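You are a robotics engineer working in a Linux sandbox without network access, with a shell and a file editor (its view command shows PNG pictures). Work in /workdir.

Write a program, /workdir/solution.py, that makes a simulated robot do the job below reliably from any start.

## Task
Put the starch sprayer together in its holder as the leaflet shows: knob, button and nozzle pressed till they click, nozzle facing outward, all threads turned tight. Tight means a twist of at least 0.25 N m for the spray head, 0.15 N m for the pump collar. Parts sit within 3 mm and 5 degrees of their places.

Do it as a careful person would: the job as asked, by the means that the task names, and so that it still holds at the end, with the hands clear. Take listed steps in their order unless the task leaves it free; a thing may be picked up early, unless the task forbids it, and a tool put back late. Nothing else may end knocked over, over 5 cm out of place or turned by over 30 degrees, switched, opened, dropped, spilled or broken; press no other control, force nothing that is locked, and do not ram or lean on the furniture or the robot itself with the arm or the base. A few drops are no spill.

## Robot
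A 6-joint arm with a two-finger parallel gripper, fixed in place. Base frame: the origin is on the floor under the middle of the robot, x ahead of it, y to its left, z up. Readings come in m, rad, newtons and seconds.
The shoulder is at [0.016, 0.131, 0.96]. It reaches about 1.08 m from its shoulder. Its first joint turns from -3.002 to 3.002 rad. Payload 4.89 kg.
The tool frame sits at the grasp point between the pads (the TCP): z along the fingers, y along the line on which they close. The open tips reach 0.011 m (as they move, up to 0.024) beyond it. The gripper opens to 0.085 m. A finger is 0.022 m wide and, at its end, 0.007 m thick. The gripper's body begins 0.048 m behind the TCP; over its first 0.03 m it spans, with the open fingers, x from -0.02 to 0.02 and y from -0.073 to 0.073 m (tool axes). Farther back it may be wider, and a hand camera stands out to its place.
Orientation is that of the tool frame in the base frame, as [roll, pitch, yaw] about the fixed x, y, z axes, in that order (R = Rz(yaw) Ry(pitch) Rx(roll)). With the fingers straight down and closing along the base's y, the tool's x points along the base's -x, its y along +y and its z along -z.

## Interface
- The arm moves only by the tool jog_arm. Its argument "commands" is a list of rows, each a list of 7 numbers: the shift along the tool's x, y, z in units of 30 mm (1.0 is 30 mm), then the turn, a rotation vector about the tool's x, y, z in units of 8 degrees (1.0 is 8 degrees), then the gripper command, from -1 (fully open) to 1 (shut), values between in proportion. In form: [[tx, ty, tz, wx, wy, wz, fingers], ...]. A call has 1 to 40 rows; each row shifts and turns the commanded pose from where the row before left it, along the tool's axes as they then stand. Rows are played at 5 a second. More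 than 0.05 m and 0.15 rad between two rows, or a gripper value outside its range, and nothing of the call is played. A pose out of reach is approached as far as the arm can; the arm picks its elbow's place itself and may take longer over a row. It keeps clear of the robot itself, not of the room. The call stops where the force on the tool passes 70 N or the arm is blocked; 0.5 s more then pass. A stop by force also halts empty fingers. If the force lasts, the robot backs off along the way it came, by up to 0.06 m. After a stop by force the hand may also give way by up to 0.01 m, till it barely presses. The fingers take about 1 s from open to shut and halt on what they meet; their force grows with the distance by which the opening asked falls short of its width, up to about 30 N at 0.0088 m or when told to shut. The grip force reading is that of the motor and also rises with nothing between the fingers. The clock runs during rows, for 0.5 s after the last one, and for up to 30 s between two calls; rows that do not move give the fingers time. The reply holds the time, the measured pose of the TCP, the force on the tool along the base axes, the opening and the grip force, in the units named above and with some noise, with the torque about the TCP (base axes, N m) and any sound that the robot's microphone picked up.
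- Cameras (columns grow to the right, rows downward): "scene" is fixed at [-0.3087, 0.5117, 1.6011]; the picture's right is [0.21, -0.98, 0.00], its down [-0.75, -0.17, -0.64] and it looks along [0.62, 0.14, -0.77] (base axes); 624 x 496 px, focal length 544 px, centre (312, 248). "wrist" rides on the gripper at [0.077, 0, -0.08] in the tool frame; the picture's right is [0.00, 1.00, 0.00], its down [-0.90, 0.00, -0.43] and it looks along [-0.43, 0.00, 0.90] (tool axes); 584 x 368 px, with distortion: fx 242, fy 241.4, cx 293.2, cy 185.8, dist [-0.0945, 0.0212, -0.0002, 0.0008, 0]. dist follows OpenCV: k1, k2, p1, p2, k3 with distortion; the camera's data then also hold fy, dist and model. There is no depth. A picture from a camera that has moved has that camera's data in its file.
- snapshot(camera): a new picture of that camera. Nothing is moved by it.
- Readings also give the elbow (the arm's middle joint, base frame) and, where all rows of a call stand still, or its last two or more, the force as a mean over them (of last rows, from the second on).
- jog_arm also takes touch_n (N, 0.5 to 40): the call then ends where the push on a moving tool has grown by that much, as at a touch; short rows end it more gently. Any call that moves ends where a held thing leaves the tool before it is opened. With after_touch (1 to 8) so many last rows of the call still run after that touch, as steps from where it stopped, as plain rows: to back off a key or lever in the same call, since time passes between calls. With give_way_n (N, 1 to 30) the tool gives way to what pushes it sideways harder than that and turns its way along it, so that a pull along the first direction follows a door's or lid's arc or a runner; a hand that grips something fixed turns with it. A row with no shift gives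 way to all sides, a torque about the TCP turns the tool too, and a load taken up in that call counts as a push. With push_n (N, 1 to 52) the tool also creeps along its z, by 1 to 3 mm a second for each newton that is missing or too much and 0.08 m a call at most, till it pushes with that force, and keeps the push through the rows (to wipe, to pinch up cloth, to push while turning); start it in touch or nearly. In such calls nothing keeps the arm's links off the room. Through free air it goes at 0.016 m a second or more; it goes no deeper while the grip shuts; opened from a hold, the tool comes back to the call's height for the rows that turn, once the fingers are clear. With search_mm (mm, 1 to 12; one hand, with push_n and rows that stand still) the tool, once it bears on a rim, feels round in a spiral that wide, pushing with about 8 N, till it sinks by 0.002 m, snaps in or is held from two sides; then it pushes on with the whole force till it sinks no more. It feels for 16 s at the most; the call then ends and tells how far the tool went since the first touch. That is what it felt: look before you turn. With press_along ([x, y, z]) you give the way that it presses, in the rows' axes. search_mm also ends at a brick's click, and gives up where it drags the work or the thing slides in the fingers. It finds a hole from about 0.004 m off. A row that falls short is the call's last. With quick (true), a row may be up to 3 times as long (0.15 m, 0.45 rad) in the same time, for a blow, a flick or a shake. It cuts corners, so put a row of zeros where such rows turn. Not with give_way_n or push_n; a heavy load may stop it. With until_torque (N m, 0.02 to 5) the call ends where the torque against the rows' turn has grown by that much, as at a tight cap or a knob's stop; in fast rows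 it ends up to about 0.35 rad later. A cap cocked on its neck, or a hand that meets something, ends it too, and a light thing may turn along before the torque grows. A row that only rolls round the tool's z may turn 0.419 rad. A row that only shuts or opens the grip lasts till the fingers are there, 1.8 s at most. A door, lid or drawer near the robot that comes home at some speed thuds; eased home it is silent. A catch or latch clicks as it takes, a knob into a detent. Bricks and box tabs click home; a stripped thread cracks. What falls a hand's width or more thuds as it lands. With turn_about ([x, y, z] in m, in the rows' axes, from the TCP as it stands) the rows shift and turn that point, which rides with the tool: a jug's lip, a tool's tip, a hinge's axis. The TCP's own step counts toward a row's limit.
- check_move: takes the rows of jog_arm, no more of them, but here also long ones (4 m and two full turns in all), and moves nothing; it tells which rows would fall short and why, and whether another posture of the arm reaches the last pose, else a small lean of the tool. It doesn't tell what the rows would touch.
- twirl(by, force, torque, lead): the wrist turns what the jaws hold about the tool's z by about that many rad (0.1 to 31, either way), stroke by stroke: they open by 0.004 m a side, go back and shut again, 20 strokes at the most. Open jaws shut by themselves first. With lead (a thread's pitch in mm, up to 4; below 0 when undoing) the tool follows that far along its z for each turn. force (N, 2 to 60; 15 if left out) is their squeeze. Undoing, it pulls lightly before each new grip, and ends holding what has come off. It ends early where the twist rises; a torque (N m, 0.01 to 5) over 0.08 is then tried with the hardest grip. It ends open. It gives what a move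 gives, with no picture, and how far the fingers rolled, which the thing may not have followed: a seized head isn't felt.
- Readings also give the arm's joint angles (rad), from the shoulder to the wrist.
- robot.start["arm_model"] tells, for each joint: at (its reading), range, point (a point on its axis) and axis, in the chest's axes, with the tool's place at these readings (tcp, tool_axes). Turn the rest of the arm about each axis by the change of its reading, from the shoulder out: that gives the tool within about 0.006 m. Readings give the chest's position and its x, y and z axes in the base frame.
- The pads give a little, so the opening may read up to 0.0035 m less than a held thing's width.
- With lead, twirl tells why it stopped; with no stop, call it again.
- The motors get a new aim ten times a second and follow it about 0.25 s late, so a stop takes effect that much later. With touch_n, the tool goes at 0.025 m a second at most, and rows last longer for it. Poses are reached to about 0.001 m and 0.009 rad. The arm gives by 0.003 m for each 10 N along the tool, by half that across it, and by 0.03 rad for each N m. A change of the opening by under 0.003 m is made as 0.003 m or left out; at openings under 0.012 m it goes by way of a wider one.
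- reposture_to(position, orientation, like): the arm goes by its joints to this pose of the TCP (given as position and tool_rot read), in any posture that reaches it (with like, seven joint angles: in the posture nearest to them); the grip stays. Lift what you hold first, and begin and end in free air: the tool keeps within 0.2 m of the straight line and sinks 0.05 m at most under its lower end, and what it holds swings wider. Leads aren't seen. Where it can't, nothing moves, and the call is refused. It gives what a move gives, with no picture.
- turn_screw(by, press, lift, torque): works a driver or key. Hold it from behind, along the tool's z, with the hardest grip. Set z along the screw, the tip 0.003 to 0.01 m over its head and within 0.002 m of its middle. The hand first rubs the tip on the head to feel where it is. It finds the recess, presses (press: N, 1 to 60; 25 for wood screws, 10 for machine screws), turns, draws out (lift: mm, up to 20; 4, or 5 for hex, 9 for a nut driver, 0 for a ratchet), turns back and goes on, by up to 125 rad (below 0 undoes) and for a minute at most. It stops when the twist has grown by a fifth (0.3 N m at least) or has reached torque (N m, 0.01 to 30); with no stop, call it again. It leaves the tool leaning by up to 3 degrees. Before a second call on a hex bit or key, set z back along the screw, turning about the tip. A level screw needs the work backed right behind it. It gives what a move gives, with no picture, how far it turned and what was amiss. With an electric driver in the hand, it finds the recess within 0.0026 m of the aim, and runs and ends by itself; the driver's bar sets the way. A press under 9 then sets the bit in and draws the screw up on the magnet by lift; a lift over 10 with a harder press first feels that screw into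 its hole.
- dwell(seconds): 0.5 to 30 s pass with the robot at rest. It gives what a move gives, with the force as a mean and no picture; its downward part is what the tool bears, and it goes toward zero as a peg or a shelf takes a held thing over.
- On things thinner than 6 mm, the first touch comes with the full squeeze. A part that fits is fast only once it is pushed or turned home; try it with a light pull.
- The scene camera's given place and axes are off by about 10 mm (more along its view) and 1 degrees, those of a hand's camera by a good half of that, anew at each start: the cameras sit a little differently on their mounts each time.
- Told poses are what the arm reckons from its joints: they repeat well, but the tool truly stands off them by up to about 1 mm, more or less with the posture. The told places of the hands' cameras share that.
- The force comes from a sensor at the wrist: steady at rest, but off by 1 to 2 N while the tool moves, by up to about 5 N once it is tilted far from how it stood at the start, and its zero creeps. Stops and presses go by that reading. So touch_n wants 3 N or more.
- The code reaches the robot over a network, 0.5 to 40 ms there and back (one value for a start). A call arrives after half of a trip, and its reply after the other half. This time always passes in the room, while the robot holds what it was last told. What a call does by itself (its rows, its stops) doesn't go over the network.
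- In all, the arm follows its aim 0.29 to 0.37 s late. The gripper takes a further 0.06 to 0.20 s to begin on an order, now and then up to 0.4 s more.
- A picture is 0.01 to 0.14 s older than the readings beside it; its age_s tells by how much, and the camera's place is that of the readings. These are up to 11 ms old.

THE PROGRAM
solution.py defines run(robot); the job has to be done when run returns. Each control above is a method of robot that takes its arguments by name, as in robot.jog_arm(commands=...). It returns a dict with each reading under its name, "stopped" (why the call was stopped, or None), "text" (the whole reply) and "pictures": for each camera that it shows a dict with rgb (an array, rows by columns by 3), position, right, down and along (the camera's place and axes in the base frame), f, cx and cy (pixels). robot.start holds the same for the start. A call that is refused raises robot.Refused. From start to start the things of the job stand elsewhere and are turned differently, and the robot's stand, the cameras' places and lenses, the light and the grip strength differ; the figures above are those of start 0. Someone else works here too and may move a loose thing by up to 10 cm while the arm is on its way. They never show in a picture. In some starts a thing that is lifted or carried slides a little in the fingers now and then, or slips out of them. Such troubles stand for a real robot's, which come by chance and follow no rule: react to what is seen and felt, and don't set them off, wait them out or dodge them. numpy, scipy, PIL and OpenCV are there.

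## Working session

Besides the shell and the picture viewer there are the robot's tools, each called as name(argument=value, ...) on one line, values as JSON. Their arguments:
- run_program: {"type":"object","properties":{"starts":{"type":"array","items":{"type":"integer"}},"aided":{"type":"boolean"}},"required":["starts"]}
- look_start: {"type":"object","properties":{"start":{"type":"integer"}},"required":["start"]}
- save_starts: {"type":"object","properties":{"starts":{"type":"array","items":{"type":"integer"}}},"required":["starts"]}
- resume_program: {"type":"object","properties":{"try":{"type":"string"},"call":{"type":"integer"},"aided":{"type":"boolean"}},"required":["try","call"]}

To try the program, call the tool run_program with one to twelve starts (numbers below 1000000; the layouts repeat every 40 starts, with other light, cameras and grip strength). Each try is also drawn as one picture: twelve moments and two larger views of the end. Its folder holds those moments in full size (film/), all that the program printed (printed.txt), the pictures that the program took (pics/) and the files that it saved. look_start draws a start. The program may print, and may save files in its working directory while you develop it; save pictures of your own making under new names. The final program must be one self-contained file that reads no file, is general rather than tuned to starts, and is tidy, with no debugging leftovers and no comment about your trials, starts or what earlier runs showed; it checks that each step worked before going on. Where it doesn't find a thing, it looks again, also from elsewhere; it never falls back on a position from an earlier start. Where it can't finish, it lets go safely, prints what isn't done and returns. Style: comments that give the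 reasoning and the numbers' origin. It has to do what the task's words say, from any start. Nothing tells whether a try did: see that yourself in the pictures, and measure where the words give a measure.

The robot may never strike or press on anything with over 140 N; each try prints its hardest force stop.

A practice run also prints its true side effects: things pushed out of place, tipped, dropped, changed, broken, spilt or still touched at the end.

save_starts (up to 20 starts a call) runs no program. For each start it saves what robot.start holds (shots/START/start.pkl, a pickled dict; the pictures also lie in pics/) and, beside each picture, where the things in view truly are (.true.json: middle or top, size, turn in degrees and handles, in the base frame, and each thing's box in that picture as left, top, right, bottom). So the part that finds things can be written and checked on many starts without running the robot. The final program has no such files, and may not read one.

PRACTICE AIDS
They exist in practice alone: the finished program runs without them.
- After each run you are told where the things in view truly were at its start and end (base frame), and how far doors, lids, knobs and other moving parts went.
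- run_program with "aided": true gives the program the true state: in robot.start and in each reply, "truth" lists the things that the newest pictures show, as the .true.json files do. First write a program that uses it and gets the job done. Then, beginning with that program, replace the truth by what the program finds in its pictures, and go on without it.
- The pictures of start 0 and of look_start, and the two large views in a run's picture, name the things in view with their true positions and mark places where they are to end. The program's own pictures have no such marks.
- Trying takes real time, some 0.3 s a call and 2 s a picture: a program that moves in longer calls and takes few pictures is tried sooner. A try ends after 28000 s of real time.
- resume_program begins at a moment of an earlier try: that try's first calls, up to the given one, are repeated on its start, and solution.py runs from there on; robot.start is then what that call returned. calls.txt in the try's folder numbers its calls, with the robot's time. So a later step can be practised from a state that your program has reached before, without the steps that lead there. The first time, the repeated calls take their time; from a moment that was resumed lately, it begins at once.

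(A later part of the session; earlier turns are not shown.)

run_program(starts=[790,791,792,793,794,795,796,797,798,799])

```text
start 790: the program ran to its end; ended at 891 s after 482 calls; force stops 0; side effects: none; picture: runs/057_start790/film.png
truly, at the start (base frame, m): dip tube middle [0.101, 0.812, 0.791], turned -165.0 degrees; sealing ring middle [0.303, 0.634, 0.756], turned 2.0 degrees; pump barrel middle [0.076, 0.521, 0.785], turned 145.0 degrees; pump plunger middle [0.045, 0.83, 0.8], turned 0.0 degrees; spray head middle [0.219, 0.829, 0.765], turned -170.0 degrees; pump collar middle [0.335, 0.75, 0.749], turned 154.0 degrees; pump knob middle [0.402, 0.786, 0.75], turned 155.0 degrees; thumb button middle [-0.016, 0.592, 0.749], turned 90.0 degrees; spray nozzle middle [0.236, 0.579, 0.75], turned -91.0 degrees
truly, at the end (base frame, m): spray head middle [0.189, 0.71, 0.867], turned 1.0 degrees; pump collar middle [0.195, 0.71, 0.889], turned 154.0 degrees; pump knob middle [0.195, 0.711, 0.919], turned 155.0 degrees; thumb button middle [0.145, 0.71, 0.87], turned 16.0 degrees; spray nozzle middle [0.254, 0.711, 0.883], turned 1.0 degrees; starch bottle middle [0.195, 0.71, 0.803], turned 1.0 degrees; blue plug middle [-0.08, 0.776, 0.746], turned 0.0 degrees; leaflet middle [0.215, 1.029, 0.873], turned 0.0 degrees; brown plug middle [-0.146, 0.776, 0.746], turned 0.0 degrees; brown lead middle [-0.18, 0.703, 0.743]
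the dip tube is fitted
the sealing ring is fitted
the spray head is fitted
the pump barrel is fitted
the pump plunger is fitted
the pump collar is fitted
the pump knob is fitted
the thumb button is fitted
the spray nozzle is fitted
the sprayer is put together

start 791: the program ran to its end; ended at 911 s after 493 calls; force stops 0; side effects: none; picture: runs/057_start791/film.png
truly, at the start (base frame, m): dip tube middle [0.441, 0.522, 0.791], turned -165.0 degrees; sealing ring middle [0.693, 0.262, 0.756], turned -45.0 degrees; pump barrel middle [0.52, 0.405, 0.785], turned -95.0 degrees; pump plunger middle [0.654, 0.59, 0.8], turned -45.0 degrees; spray head middle [0.881, 0.317, 0.765], turned 164.0 degrees; pump collar middle [0.577, 0.272, 0.749], turned -140.0 degrees; pump knob middle [0.79, 0.52, 0.75], turned 46.0 degrees; thumb button middle [0.73, 0.477, 0.749], turned -150.0 degrees; spray nozzle middle [0.85, 0.213, 0.75], turned -17.0 degrees; starch bottle middle [0.675, 0.4, 0.803], turned -45.0 degrees
truly, at the end (base frame, m): spray head middle [0.672, 0.403, 0.867], turned -45.0 degrees; pump collar middle [0.675, 0.399, 0.889], turned -155.0 degrees; pump knob middle [0.676, 0.399, 0.919], turned 48.0 degrees; thumb button middle [0.64, 0.435, 0.87], turned -88.0 degrees; spray nozzle middle [0.718, 0.357, 0.883], turned -45.0 degrees; starch bottle middle [0.675, 0.399, 0.803], turned -44.0 degrees; blue plug middle [0.527, 0.64, 0.746], turned -45.0 degrees; leaflet middle [0.926, 0.581, 0.873], turned -43.0 degrees; brown plug middle [0.481, 0.687, 0.746], turned -45.0 degrees; brown lead middle [0.405, 0.66, 0.743]
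the dip tube is fitted
the sealing ring is fitted
the spray head is fitted
the pump barrel is fitted
the pump plunger is fitted
the pump collar is fitted
the pump knob is fitted
the thumb button is fitted
the spray nozzle is fitted
the sprayer is put together

start 792: the program ran to its end; ended at 923 s after 490 calls; force stops 0; side effects: none; picture: runs/057_start792/film.png
truly, at the start (base frame, m): dip tube middle [0.266, 0.505, 0.791], turned 171.0 degrees; sealing ring middle [0.405, 0.575, 0.756], turned 0.0 degrees; pump barrel middle [0.087, 0.838, 0.785], turned -48.0 degrees; pump plunger middle [0.145, 0.78, 0.8], turned 0.0 degrees; spray head middle [0.313, 0.797, 0.765], turned 154.0 degrees; pump collar middle [0.38, 0.418, 0.749], turned -32.0 degrees; pump knob middle [0.508, 0.792, 0.75], turned -180.0 degrees; thumb button middle [0.518, 0.665, 0.749], turned -71.0 degrees; spray nozzle middle [0.063, 0.658, 0.75], turned -116.0 degrees
truly, at the end (base frame, m): spray head middle [0.29, 0.661, 0.867], turned 1.0 degrees; pump collar middle [0.295, 0.661, 0.889], turned -9.0 degrees; pump knob middle [0.295, 0.66, 0.919], turned -178.0 degrees; thumb button middle [0.245, 0.66, 0.87], turned -56.0 degrees; spray nozzle middle [0.355, 0.662, 0.883], turned 2.0 degrees; starch bottle middle [0.295, 0.661, 0.803], turned 0.0 degrees; blue plug middle [0.02, 0.726, 0.746], turned 0.0 degrees; leaflet middle [0.315, 0.979, 0.873], turned 0.0 degrees; brown plug middle [-0.046, 0.726, 0.746], turned 0.0 degrees; brown lead middle [-0.08, 0.653, 0.743]
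the dip tube is fitted
the sealing ring is fitted
the spray head is fitted
the pump barrel is fitted
the pump plunger is fitted
the pump collar is fitted
the pump knob is fitted
the thumb button is fitted
the spray nozzle is fitted
the sprayer is put together

start 793: the program ran to its end; ended at 1363 s after 711 calls; force stops 0; side effects: none; picture: runs/057_start793/film.png
truly, at the start (base frame, m): dip tube middle [0.804, 0.53, 0.791], turned -162.0 degrees; sealing ring middle [0.799, 0.156, 0.756], turned -45.0 degrees; pump barrel middle [0.683, 0.16, 0.785], turned -139.0 degrees; pump plunger middle [0.76, 0.485, 0.8], turned -45.0 degrees; spray head middle [0.909, 0.136, 0.765], turned -129.0 degrees; pump collar middle [0.986, 0.269, 0.749], turned -176.0 degrees; pump knob middle [0.874, 0.355, 0.75], turned -97.0 degrees; thumb button middle [0.716, 0.197, 0.749], turned -34.0 degrees; spray nozzle middle [0.885, 0.228, 0.75], turned 49.0 degrees
truly, at the end (base frame, m): spray head middle [0.777, 0.298, 0.867], turned -46.0 degrees; pump collar middle [0.781, 0.295, 0.889], turned 168.0 degrees; pump knob middle [0.781, 0.294, 0.919], turned -99.0 degrees; thumb button middle [0.746, 0.331, 0.87], turned 25.0 degrees; spray nozzle middle [0.823, 0.252, 0.884], turned -45.0 degrees; starch bottle middle [0.781, 0.295, 0.803], turned -46.0 degrees; blue plug middle [0.633, 0.535, 0.746], turned -45.0 degrees; leaflet middle [1.021, 0.505, 0.873], turned -45.0 degrees; brown plug middle [0.586, 0.581, 0.746], turned -45.0 degrees; brown lead middle [0.511, 0.554, 0.743]
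the dip tube is fitted
the sealing ring is fitted
the spray head left the fingers
the spray head is fitted
the pump barrel is fitted
the pump plunger is fitted
the pump collar is fitted
the pump knob is fitted
the thumb button is fitted
the spray nozzle is not where it was thought to be
moving the spray nozzle to a free spot
the spray nozzle is fitted
the sprayer is put together

start 794: the program ran to its end; ended at 1000 s after 539 calls; force stops 0; side effects: none; picture: runs/057_start794/film.png
truly, at the start (base frame, m): dip tube middle [0.223, 0.506, 0.791], turned -137.0 degrees; sealing ring middle [0.355, 0.625, 0.756], turned 0.0 degrees; pump barrel middle [0.269, 0.613, 0.785], turned -78.0 degrees; pump plunger middle [0.095, 0.83, 0.8], turned 0.0 degrees; spray head middle [0.221, 0.848, 0.765], turned -3.0 degrees; pump collar middle [0.34, 0.779, 0.749], turned 51.0 degrees; pump knob middle [0.454, 0.8, 0.75], turned -165.0 degrees; thumb button middle [0.167, 0.548, 0.749], turned -86.0 degrees; spray nozzle middle [0.493, 0.594, 0.75], turned 98.0 degrees; starch bottle middle [0.245, 0.71, 0.803], turned 0.0 degrees; blue plug middle [-0.03, 0.776, 0.746], turned 0.0 degrees
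truly, at the end (base frame, m): spray head middle [0.24, 0.711, 0.867], turned 0.0 degrees; pump collar middle [0.246, 0.711, 0.889], turned 36.0 degrees; pump knob middle [0.246, 0.711, 0.919], turned -165.0 degrees; thumb button middle [0.196, 0.711, 0.87], turned -147.0 degrees; spray nozzle middle [0.305, 0.71, 0.883], turned -1.0 degrees; starch bottle middle [0.246, 0.711, 0.803], turned 0.0 degrees; blue plug middle [-0.03, 0.776, 0.746], turned 0.0 degrees; leaflet middle [0.254, 1.021, 0.873], turned 1.0 degrees; brown plug middle [-0.096, 0.776, 0.746], turned 0.0 degrees; brown lead middle [-0.13, 0.703, 0.743]
the dip tube is fitted
the sealing ring is fitted
the spray head left the fingers
the spray head is fitted
the pump barrel is fitted
the pump plunger is fitted
the pump collar is fitted
the pump knob is fitted
the thumb button is fitted
the spray nozzle is fitted
the sprayer is put together

start 795: the program ran to its end; ended at 957 s after 514 calls; force stops 0; side effects: none; picture: runs/057_start795/film.png
truly, at the start (base frame, m): dip tube middle [0.485, 0.338, 0.791], turned 84.0 degrees; sealing ring middle [0.658, 0.156, 0.756], turned -45.0 degrees; pump barrel middle [0.593, 0.232, 0.785], turned -12.0 degrees; pump plunger middle [0.619, 0.484, 0.8], turned -45.0 degrees; spray head middle [0.781, 0.267, 0.765], turned -160.0 degrees; pump collar middle [0.895, 0.211, 0.749], turned 0.0 degrees; pump knob middle [0.576, 0.061, 0.75], turned -142.0 degrees; thumb button middle [0.747, 0.105, 0.749], turned -43.0 degrees; spray nozzle middle [0.695, 0.448, 0.75], turned 48.0 degrees; brown lead middle [0.37, 0.554, 0.743]; yellow lead middle [0.282, 0.643, 0.743]; brown plug middle [0.397, 0.629, 0.746], turned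 -45.0 degrees; yellow plug middle [0.357, 0.669, 0.746], turned -45.0 degrees; brown plug middle [0.445, 0.581, 0.746], turned -45.0 degrees; yellow plug middle [0.309, 0.718, 0.746], turned -45.0 degrees; blue plug middle [0.492, 0.534, 0.746], turned -45.0 degrees
truly, at the end (base frame, m): spray head middle [0.636, 0.297, 0.867], turned -46.0 degrees; pump collar middle [0.64, 0.293, 0.889], turned 2.0 degrees; pump knob middle [0.639, 0.294, 0.919], turned -113.0 degrees; thumb button middle [0.605, 0.329, 0.87], turned 15.0 degrees; spray nozzle middle [0.682, 0.25, 0.883], turned -45.0 degrees; starch bottle middle [0.64, 0.293, 0.803], turned -46.0 degrees; leaflet middle [0.866, 0.463, 0.873], turned -45.0 degrees; blue plug middle [0.492, 0.534, 0.746], turned -45.0 degrees; brown plug middle [0.445, 0.581, 0.746], turned -45.0 degrees; brown lead middle [0.37, 0.554, 0.743]
the dip tube is fitted
the sealing ring lies on the rim
the sealing ring is fitted
the spray head is fitted
the pump barrel is fitted
the pump plunger is fitted
the pump collar is fitted
the pump knob is fitted
the thumb button is fitted
the spray nozzle is fitted
the sprayer is put together

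start 796: the program ran to its end; ended at 883 s after 486 calls; force stops 0; side effects: none; picture: runs/057_start796/film.png
truly, at the start (base frame, m): dip tube middle [0.316, 0.652, 0.791], turned -95.0 degrees; sealing ring middle [0.355, 0.525, 0.756], turned 0.0 degrees; pump barrel middle [0.29, 0.439, 0.785], turned 26.0 degrees; pump plunger middle [0.095, 0.73, 0.8], turned 0.0 degrees; spray head middle [0.275, 0.743, 0.765], turned 168.0 degrees; pump collar middle [0.381, 0.64, 0.749], turned 179.0 degrees; pump knob middle [0.447, 0.601, 0.75], turned -133.0 degrees; thumb button middle [0.352, 0.58, 0.749], turned -27.0 degrees; spray nozzle middle [0.247, 0.49, 0.75], turned 37.0 degrees; brown lead middle [-0.13, 0.603, 0.743]; brown plug middle [-0.164, 0.676, 0.746], turned 0.0 degrees; brown plug middle [-0.096, 0.676, 0.746], turned 0.0 degrees; yellow lead middle [-0.255, 0.604, 0.743]; yellow plug middle [-0.221, 0.676, 0.746], turned 0.0 degrees; blue plug middle [-0.03, 0.676, 0.746], turned 0.0 degrees; yellow plug middle [-0.289, 0.676, 0.746], turned 0.0 degrees
truly, at the end (base frame, m): spray head middle [0.239, 0.61, 0.867], turned -2.0 degrees; pump collar middle [0.244, 0.61, 0.889], turned 178.0 degrees; pump knob middle [0.244, 0.611, 0.919], turned -118.0 degrees; thumb button middle [0.194, 0.612, 0.87], turned 48.0 degrees; spray nozzle middle [0.304, 0.608, 0.883], turned -2.0 degrees; starch bottle middle [0.244, 0.61, 0.803], turned 1.0 degrees; blue plug middle [-0.03, 0.676, 0.746], turned 0.0 degrees; leaflet middle [0.261, 0.909, 0.873], turned -1.0 degrees; brown plug middle [-0.096, 0.676, 0.746], turned 0.0 degrees; brown lead middle [-0.13, 0.603, 0.743]
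the dip tube is fitted
the sealing ring is fitted
the spray head is fitted
the pump barrel is fitted
the pump plunger is fitted
the pump collar is fitted
the pump knob is fitted
the thumb button is fitted
the spray nozzle is fitted
the sprayer is put together

start 797: the program ran to its end; ended at 864 s after 487 calls; force stops 0; side effects: none; picture: runs/057_start797/film.png
truly, at the start (base frame, m): dip tube middle [0.223, 0.529, 0.791], turned -17.0 degrees; sealing ring middle [0.355, 0.525, 0.756], turned 0.0 degrees; pump barrel middle [0.318, 0.593, 0.785], turned -10.0 degrees; pump plunger middle [0.095, 0.73, 0.8], turned 0.0 degrees; spray head middle [0.468, 0.639, 0.765], turned 74.0 degrees; pump collar middle [0.303, 0.362, 0.749], turned 60.0 degrees; pump knob middle [0.327, 0.755, 0.75], turned -136.0 degrees; thumb button middle [0.373, 0.441, 0.749], turned 32.0 degrees; spray nozzle middle [0.211, 0.444, 0.75], turned 167.0 degrees; blue plug middle [-0.03, 0.676, 0.746], turned 0.0 degrees; brown plug middle [-0.096, 0.676, 0.746], turned 0.0 degrees; brown lead middle [-0.13, 0.603, 0.743]; brown plug middle [-0.164, 0.676, 0.746], turned 0.0 degrees; starch bottle middle [0.245, 0.61, 0.803], turned 0.0 degrees; wiring chart middle [-0.255, 0.938, 0.872], turned 0.0 degrees; leaflet middle [0.265, 0.929, 0.873], turned 0.0 degrees
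truly, at the end (base frame, m): spray head middle [0.239, 0.611, 0.867], turned 2.0 degrees; pump collar middle [0.245, 0.611, 0.889], turned 78.0 degrees; pump knob middle [0.244, 0.61, 0.919], turned -135.0 degrees; thumb button middle [0.195, 0.609, 0.87], turned 32.0 degrees; spray nozzle middle [0.304, 0.613, 0.883], turned 1.0 degrees; starch bottle middle [0.245, 0.611, 0.803], turned 0.0 degrees; blue plug middle [-0.03, 0.676, 0.746], turned 0.0 degrees; leaflet middle [0.265, 0.929, 0.873], turned 0.0 degrees; brown plug middle [-0.096, 0.676, 0.746], turned 0.0 degrees; brown lead middle [-0.13, 0.603, 0.743]
the dip tube is fitted
the sealing ring is fitted
the spray head is fitted
the pump barrel is fitted
the pump plunger is fitted
the pump collar is fitted
the pump knob is fitted
the thumb button is fitted
the spray nozzle is fitted
the sprayer is put together

start 798: the program ran to its end; ended at 961 s after 498 calls; force stops 0; side effects: none; picture: runs/057_start798/film.png
truly, at the start (base frame, m): dip tube middle [0.108, 0.66, 0.791], turned -111.0 degrees; sealing ring middle [0.457, 0.621, 0.756], turned -1.0 degrees; pump barrel middle [0.268, 0.665, 0.785], turned 120.0 degrees; pump plunger middle [0.195, 0.83, 0.8], turned 0.0 degrees; spray head middle [0.455, 0.841, 0.765], turned 17.0 degrees; pump collar middle [0.337, 0.567, 0.749], turned -16.0 degrees; pump knob middle [0.583, 0.757, 0.75], turned 31.0 degrees; thumb button middle [0.336, 0.778, 0.749], turned -6.0 degrees; spray nozzle middle [0.539, 0.473, 0.75], turned 162.0 degrees
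truly, at the end (base frame, m): spray head middle [0.339, 0.711, 0.867], turned -3.0 degrees; pump collar middle [0.345, 0.71, 0.889], turned -32.0 degrees; pump knob middle [0.345, 0.711, 0.919], turned 46.0 degrees; thumb button middle [0.295, 0.713, 0.87], turned 54.0 degrees; spray nozzle middle [0.404, 0.707, 0.883], turned -4.0 degrees; starch bottle middle [0.345, 0.71, 0.803], turned 1.0 degrees; blue plug middle [0.07, 0.776, 0.746], turned 0.0 degrees; leaflet middle [0.365, 1.029, 0.873], turned 0.0 degrees; brown plug middle [0.004, 0.776, 0.746], turned 0.0 degrees; brown lead middle [-0.03, 0.703, 0.743]
the dip tube is fitted
the sealing ring is fitted
the spray head is fitted
the pump barrel is fitted
the pump plunger is fitted
the pump collar is fitted
the pump knob is fitted
the thumb button is fitted
the spray nozzle is fitted
the sprayer is put together

start 799: the program ran to its end; ended at 929 s after 499 calls; force stops 0; side effects: none; picture: runs/057_start799/film.png
truly, at the start (base frame, m): dip tube middle [0.308, 0.514, 0.791], turned 94.0 degrees; sealing ring middle [0.404, 0.624, 0.756], turned -1.0 degrees; pump barrel middle [0.103, 0.784, 0.785], turned -86.0 degrees; pump plunger middle [0.145, 0.83, 0.8], turned 0.0 degrees; spray head middle [0.481, 0.743, 0.765], turned 54.0 degrees; pump collar middle [0.307, 0.822, 0.749], turned -98.0 degrees; pump knob middle [0.318, 0.596, 0.75], turned -29.0 degrees; thumb button middle [0.141, 0.6, 0.749], turned -160.0 degrees; spray nozzle middle [0.477, 0.859, 0.75], turned -152.0 degrees; starch bottle middle [0.295, 0.71, 0.803], turned 0.0 degrees
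truly, at the end (base frame, m): spray head middle [0.289, 0.71, 0.867], turned 0.0 degrees; pump collar middle [0.295, 0.71, 0.889], turned -112.0 degrees; pump knob middle [0.295, 0.71, 0.919], turned -30.0 degrees; thumb button middle [0.245, 0.71, 0.87], turned -86.0 degrees; spray nozzle middle [0.354, 0.711, 0.883], turned 1.0 degrees; starch bottle middle [0.295, 0.71, 0.803], turned 1.0 degrees; blue plug middle [0.02, 0.776, 0.746], turned 0.0 degrees; leaflet middle [0.351, 1.016, 0.873], turned 0.0 degrees; brown plug middle [-0.046, 0.776, 0.746], turned 0.0 degrees; brown lead middle [-0.08, 0.703, 0.743]
the dip tube is fitted
the sealing ring is fitted
the spray head is fitted
the pump barrel is fitted
the pump plunger is fitted
the pump collar is fitted
the pump knob is fitted
the thumb button is fitted
the spray nozzle is fitted
the sprayer is put together
```

```bash
cd /workdir && ls runs/057_start798 && cat src/20_models.py
```

```text
calls.txt
film
film.png
pics
printed.txt
solution.py


# ---------------------------------------------------------------- what stands on the bench
# Sizes and hues are measured from hand camera pictures, by laying the models' edges over views from several sides.

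TABLE = 740.0  # the bench top over the floor; refined from the pictures

FIXTURE = Shape(
    Box((-58, -58, 0), (58, 58, 6)), Box((-51, -51, 0), (51, 51, 31.5)),  # the holder
    Box((-180, -60, 67.4), (-120, 160, 75)), Box((-180, -60, 0), (-120, 160, 20)),  # the rack's top and base
    Box((-180, -60, 0), (-120, -52, 68)), Box((-180, 152, 0), (-120, 160, 68)),  # and its ends
    Box((80, -115, 0), (140, -55, 4)),  # the ring's stand
    Box((96, -111, 0), (102, -59, 13)), Box((118, -111, 0), (124, -59, 13)),  # and its rails
    Box((-76, -116, 0), (-44, -84, 11.7)))  # a small block
RACK_HOLES = (Bore(-150, 120, 75, 16), Bore(-150, 50, 75, 24), Bore(-150, -25, 75, 33.2))
LANDMARKS = Shape(  # the fixture's cleanest edges
    Box((-51, -51, 31.5), (51, 51, 31.5)), Box((-179.8, -59.9, 67.4), (-120, 159.6, 75)), *RACK_HOLES,
    Box((-76, -116, 11.7), (-44, -84, 11.7)))
BOTTLE = Shape(Box((-35, -35, 6), (35, 35, 88)),
               Lathe([(17, 80), (40, 80), (24, 100), (24, 121), (20.7, 121), (20.7, 112), (17, 112)]))
RIM = Shape(Bore(0, 0, 121, 47.8), Bore(0, 0, 121, 40.8))  # the top of the bottle's neck
SHEET = Shape(Box((-210, 6.4, -1), (210, 306, 0), about("x", 60 * DEG)))  # the leaflet's face, A3 and leaning back
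LEAFLET = Shape(Box((-210, -60, -200), (210, 306, 0), about("x", 60 * DEG)))  # the sheet and the room behind it
ROOM = Shape(Box((-1500, -410, -40), (300, 500, 0)),  # the bench top
             Box((297, -1500, -700), (400, 600, 1500)), Box((-1500, 400, 0), (300, 500, 1500)),  # the walls
             Box((-900, 120, 0), (-255, 225, 58)),  # another job's board, and its chart
             Box((-900, 0, -30), (-240, 400, 0), pose((0, 228, 0), (60 * DEG, 0, 0))))
BOUNDS = Shape(*ROOM.solids[1:], Box((-1500, -900, 0), (300, -400, 200)))  # of where a part may lie, with the edge


@dataclass
class Hold:
    """Where the pads can take a part: across its axis at this height, the tips best reaching `bite` further.
    A part's first hold is for when it stands upright; the others are for when it has fallen."""
    height: float
    width: float
    bite: float = 5
    shift: float = 0  # of the grip's middle from the axis


class Part(Shape):
    """A part in its own axes: the origin under its axis, z up as it is fitted, x along a spout."""

    def __init__(self, name, solids, holds, colour, stands=0):
        super().__init__(*solids)
        self.name, self.holds = name, holds
        self.colour = colour  # "black", "grey", or the middle and the width of its hue in degrees
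        self.stands = stands  # its height on the stand that is made for it
        self.round = len(solids) == 1
        self.flesh = self.filling(40)  # points at which to sample its colour
        self.skin = self.edges(HERE, np.array([0, 1e4, 0]), 5)[0]  # points that must keep clear of other things


SIDEWAYS = about("y", 90 * DEG)  # lays a turned body along x
TUBE = Part("dip tube",
            [Lathe([(0, 0), (11.8, 0), (11.8, 10), (3.7, 10), (3.7, 41.3), (15.6, 46.8), (15.6, 100.6), (20, 100.6),
                    (20, 103), (12.6, 103), (12.6, 50), (0, 50)])],
            [Hold(102, 40), Hold(70, 31.2, 8), Hold(26, 7.4), Hold(5, 23.6)], colour=(135, 20))
# Squeezed across, the ring would go oval, so it is taken by its wall. The flat inner pad bridges its curve.
RING = Part("sealing ring",
            [Lathe([(14.8, 0), (18.5, 0), (20, 1.5), (20, 4.5), (18.5, 6), (14.8, 6), (13.4, 4.5), (13.4, 1.5)])],
            [Hold(4.8, 12.3, 3, shift=14.2)], colour=(9, 6), stands=13)
HEAD = Part("spray head",
            [Lathe([(24.5, 0), (27.8, 0), (27.8, 21.3), (15.9, 30.2), (15.9, 50), (12.9, 50), (12.9, 18), (24.5, 18)]),
             Box((-73.4, -10.9, 16), (-24, 10.9, 25.8)), Box((-72, -9, 4), (-40, 9, 16)),  # the handle
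             Bore(-50, 0, 25.8, 8.2),  # the button's hole
             Lathe([(0, 24), (5.6, 24), (5.6, 50), (0, 50)], pose((0, 0, 20.2)) @ SIDEWAYS),  # the pipe and its peg
             Lathe([(0, 13.5), (7.7, 13.5), (7.7, 30), (3.6, 30), (3.6, 39.5), (0, 39.5)], pose((55, 0, 0)))],
            [Hold(41, 31.8, 8), Hold(11, 55.6, 8)], colour=(219, 15))
BARREL = Part("pump barrel",
              [Lathe([(0, 0), (8.8, 0), (11.5, 4.2), (11.5, 88), (14.9, 88), (14.9, 91), (9.4, 91), (9.4, 6), (0, 6)])],
              [Hold(90, 29.8), Hold(62, 23, 8), Hold(38, 23, 8), Hold(16, 23, 8)], colour="grey")
PLUNGER = Part("pump plunger",
               [Lathe([(0, 0), (5.8, 0), (7.8, 3.6), (7.8, 16.6), (4.5, 16.6), (4.5, 58.7), (6.3, 58.7), (7.9, 61.5),
                       (7.9, 69.2), (4.5, 69.2), (4.5, 106.2), (3.5, 108.2), (0, 108.2)])],
               [Hold(101, 8.9, 8), Hold(88, 8.9), Hold(45, 8.9), Hold(30, 8.9), Hold(10, 15.6)],
               colour="grey", stands=6)
COLLAR = Part("pump collar",
              [Lathe([(16.1, 0), (19.6, 0), (19.6, 18.3), (4.9, 18.3), (4.9, 15.1), (16.1, 15.1)])],
              [Hold(13, 39.6, 8), Hold(6, 39.6)], colour="black")
KNOB = Part("pump knob",
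            [Lathe([(5.1, 0), (14.6, 0), (18.1, 6.3), (18.1, 14.3), (13.9, 21), (0, 21), (0, 10), (5.1, 10)])],
            [Hold(10.3, 36.2)], colour=(46, 6))
BUTTON = Part("thumb button",
              [Lathe([(0, 0), (2.5, 0), (3.7, 2), (3.7, 8.1), (8.7, 8.1), (8.7, 17.3), (7.5, 18.7), (0, 18.7)])],
              [Hold(15, 17.4), Hold(11.5, 17.4)], colour=(3, 7))
NOZZLE = Part("spray nozzle",
              [Lathe([(4.2, 0), (9.25, 0), (9.25, 18.4), (8, 21), (0, 21), (0, 10), (4.2, 10)]),
               Lathe([(0, 7), (5, 7), (5, 15), (2.9, 19.1), (0, 19.1)], pose((0, 0, 15.3)) @ SIDEWAYS)],
              [Hold(14, 18.5, 8), Hold(3.5, 18.5)], colour=(22, 4))


@dataclass
class Step:
    """A step of the leaflet. Heights are those of the part's foot."""
    part: Part
    onto: Shape
    mouth: tuple  # the middle of the rim or the tip that the part meets first, in the axes of `onto`
    depth: float  # how far under the mouth it ends
    rests: float = 0  # how far over its end it comes to rest by itself
    loose: float = 0  # up to this far over its end it is guided well enough to be let go
    ledge: float = 0  # a long part can hang this far over its end, where a shoulder meets a rim
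    pitch: float = 0  # of its thread, if it has one
    torque: float = 0  # N m to tighten it with
    clicks: bool = False

    @property
    def perches(self):
        """Whether it is tight from its mouth on, so that unpressed it only sits on top and may lean or fall."""
        return self.rests > self.loose


# The leaflet's order. The torques are 1.6 times the 0.25 and 0.15 N m asked for, since the wrist's reading is noisy.
STEPS = (Step(TUBE, BOTTLE, (0, 0, 121), 110, loose=26, ledge=53),
         Step(RING, BOTTLE, (0, 0, 121), 7, loose=6.5),
         Step(HEAD, BOTTLE, (0, 0, 121), 19, rests=8, loose=8, pitch=4, torque=0.4),
         Step(BARREL, HEAD, (0, 0, 50), 88, loose=26, ledge=45),
         Step(PLUNGER, BARREL, (0, 0, 91), 85, loose=20, ledge=27),
         Step(COLLAR, PLUNGER, (0, 0, 108), 38, rests=6, loose=10, pitch=3, torque=0.24),
         Step(KNOB, PLUNGER, (0, 0, 108), 10, rests=1, loose=3, clicks=True),
         Step(BUTTON, HEAD, (-50, 0, 25.8), 7.8, rests=1, loose=3, clicks=True),
         Step(NOZZLE, HEAD, (55, 0, 39.5), 9.5, rests=10, loose=3, clicks=True))
PARTS = tuple(step.part for step in STEPS)
```

View /workdir/runs/057_start798/film.png

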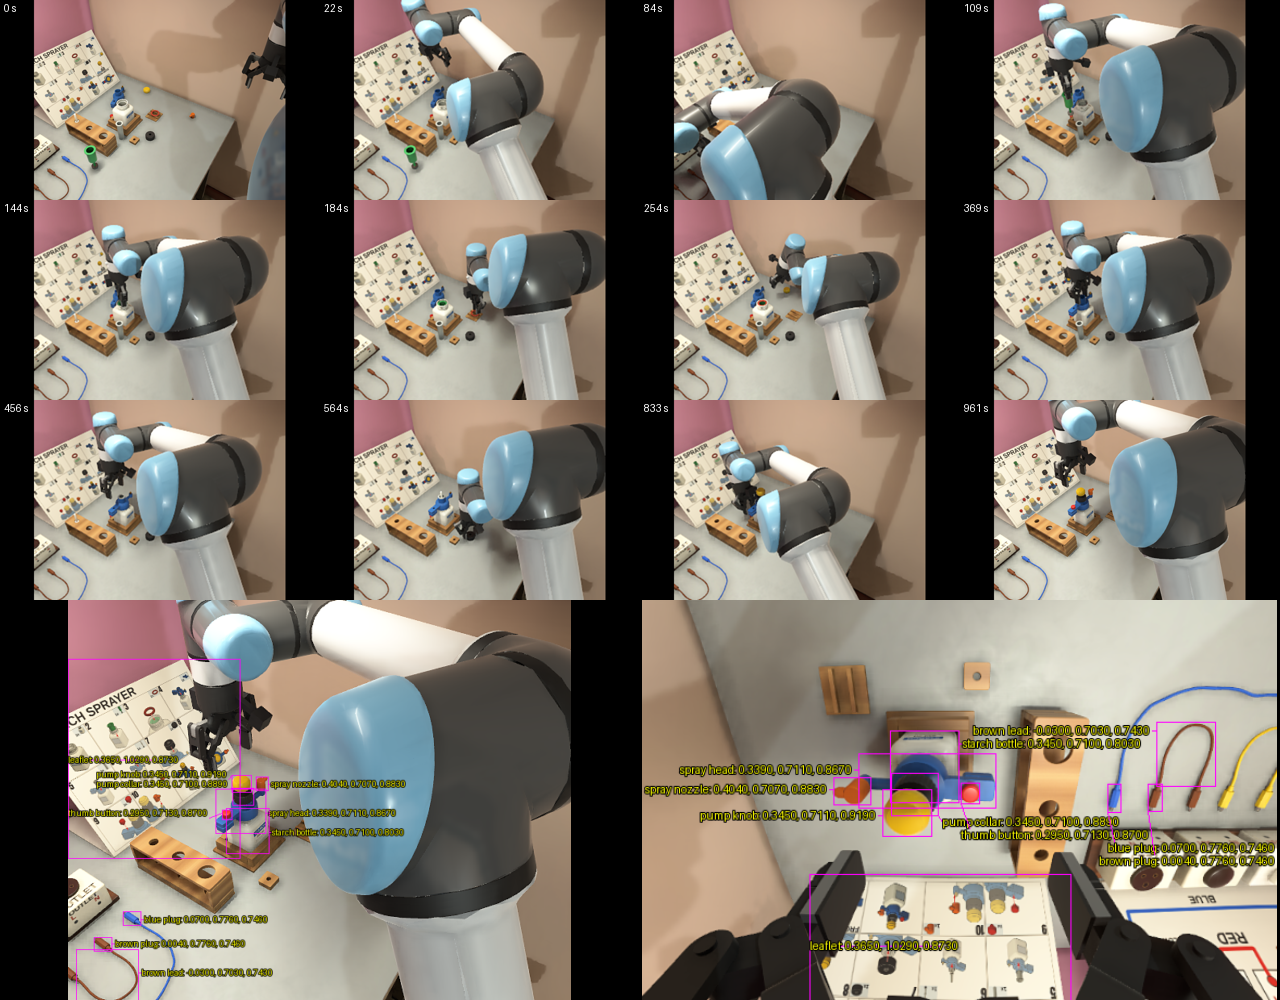

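```bash
cd /workdir && grep -n -i "twirl" runs/057_start79*/calls.txt | cut -c1-330
```

```text
runs/057_start790/calls.txt:184:184 363.3 s twirl
runs/057_start790/calls.txt:327:327 658.0 s twirl
runs/057_start791/calls.txt:185:185 366.9 s twirl
runs/057_start791/calls.txt:331:331 669.4 s twirl
runs/057_start792/calls.txt:188:188 367.8 s twirl
runs/057_start792/calls.txt:333:333 664.6 s twirl
runs/057_start793/calls.txt:231:231 463.7 s twirl
runs/057_start793/calls.txt:372:372 776.4 s twirl
runs/057_start794/calls.txt:237:237 434.9 s twirl
runs/057_start794/calls.txt:383:383 750.5 s twirl
runs/057_start795/calls.txt:215:215 407.2 s twirl
runs/057_start795/calls.txt:360:360 714.4 s twirl
runs/057_start796/calls.txt:191:191 363.9 s twirl
runs/057_start796/calls.txt:335:335 654.5 s twirl
runs/057_start797/calls.txt:188:188 343.3 s twirl
runs/057_start797/calls.txt:334:334 638.3 s twirl
runs/057_start798/calls.txt:186:186 369.1 s twirl
runs/057_start798/calls.txt:342:342 710.1 s twirl
runs/057_start799/calls.txt:195:195 363.4 s twirl
runs/057_start799/calls.txt:345:345 696.1 s twirl
```

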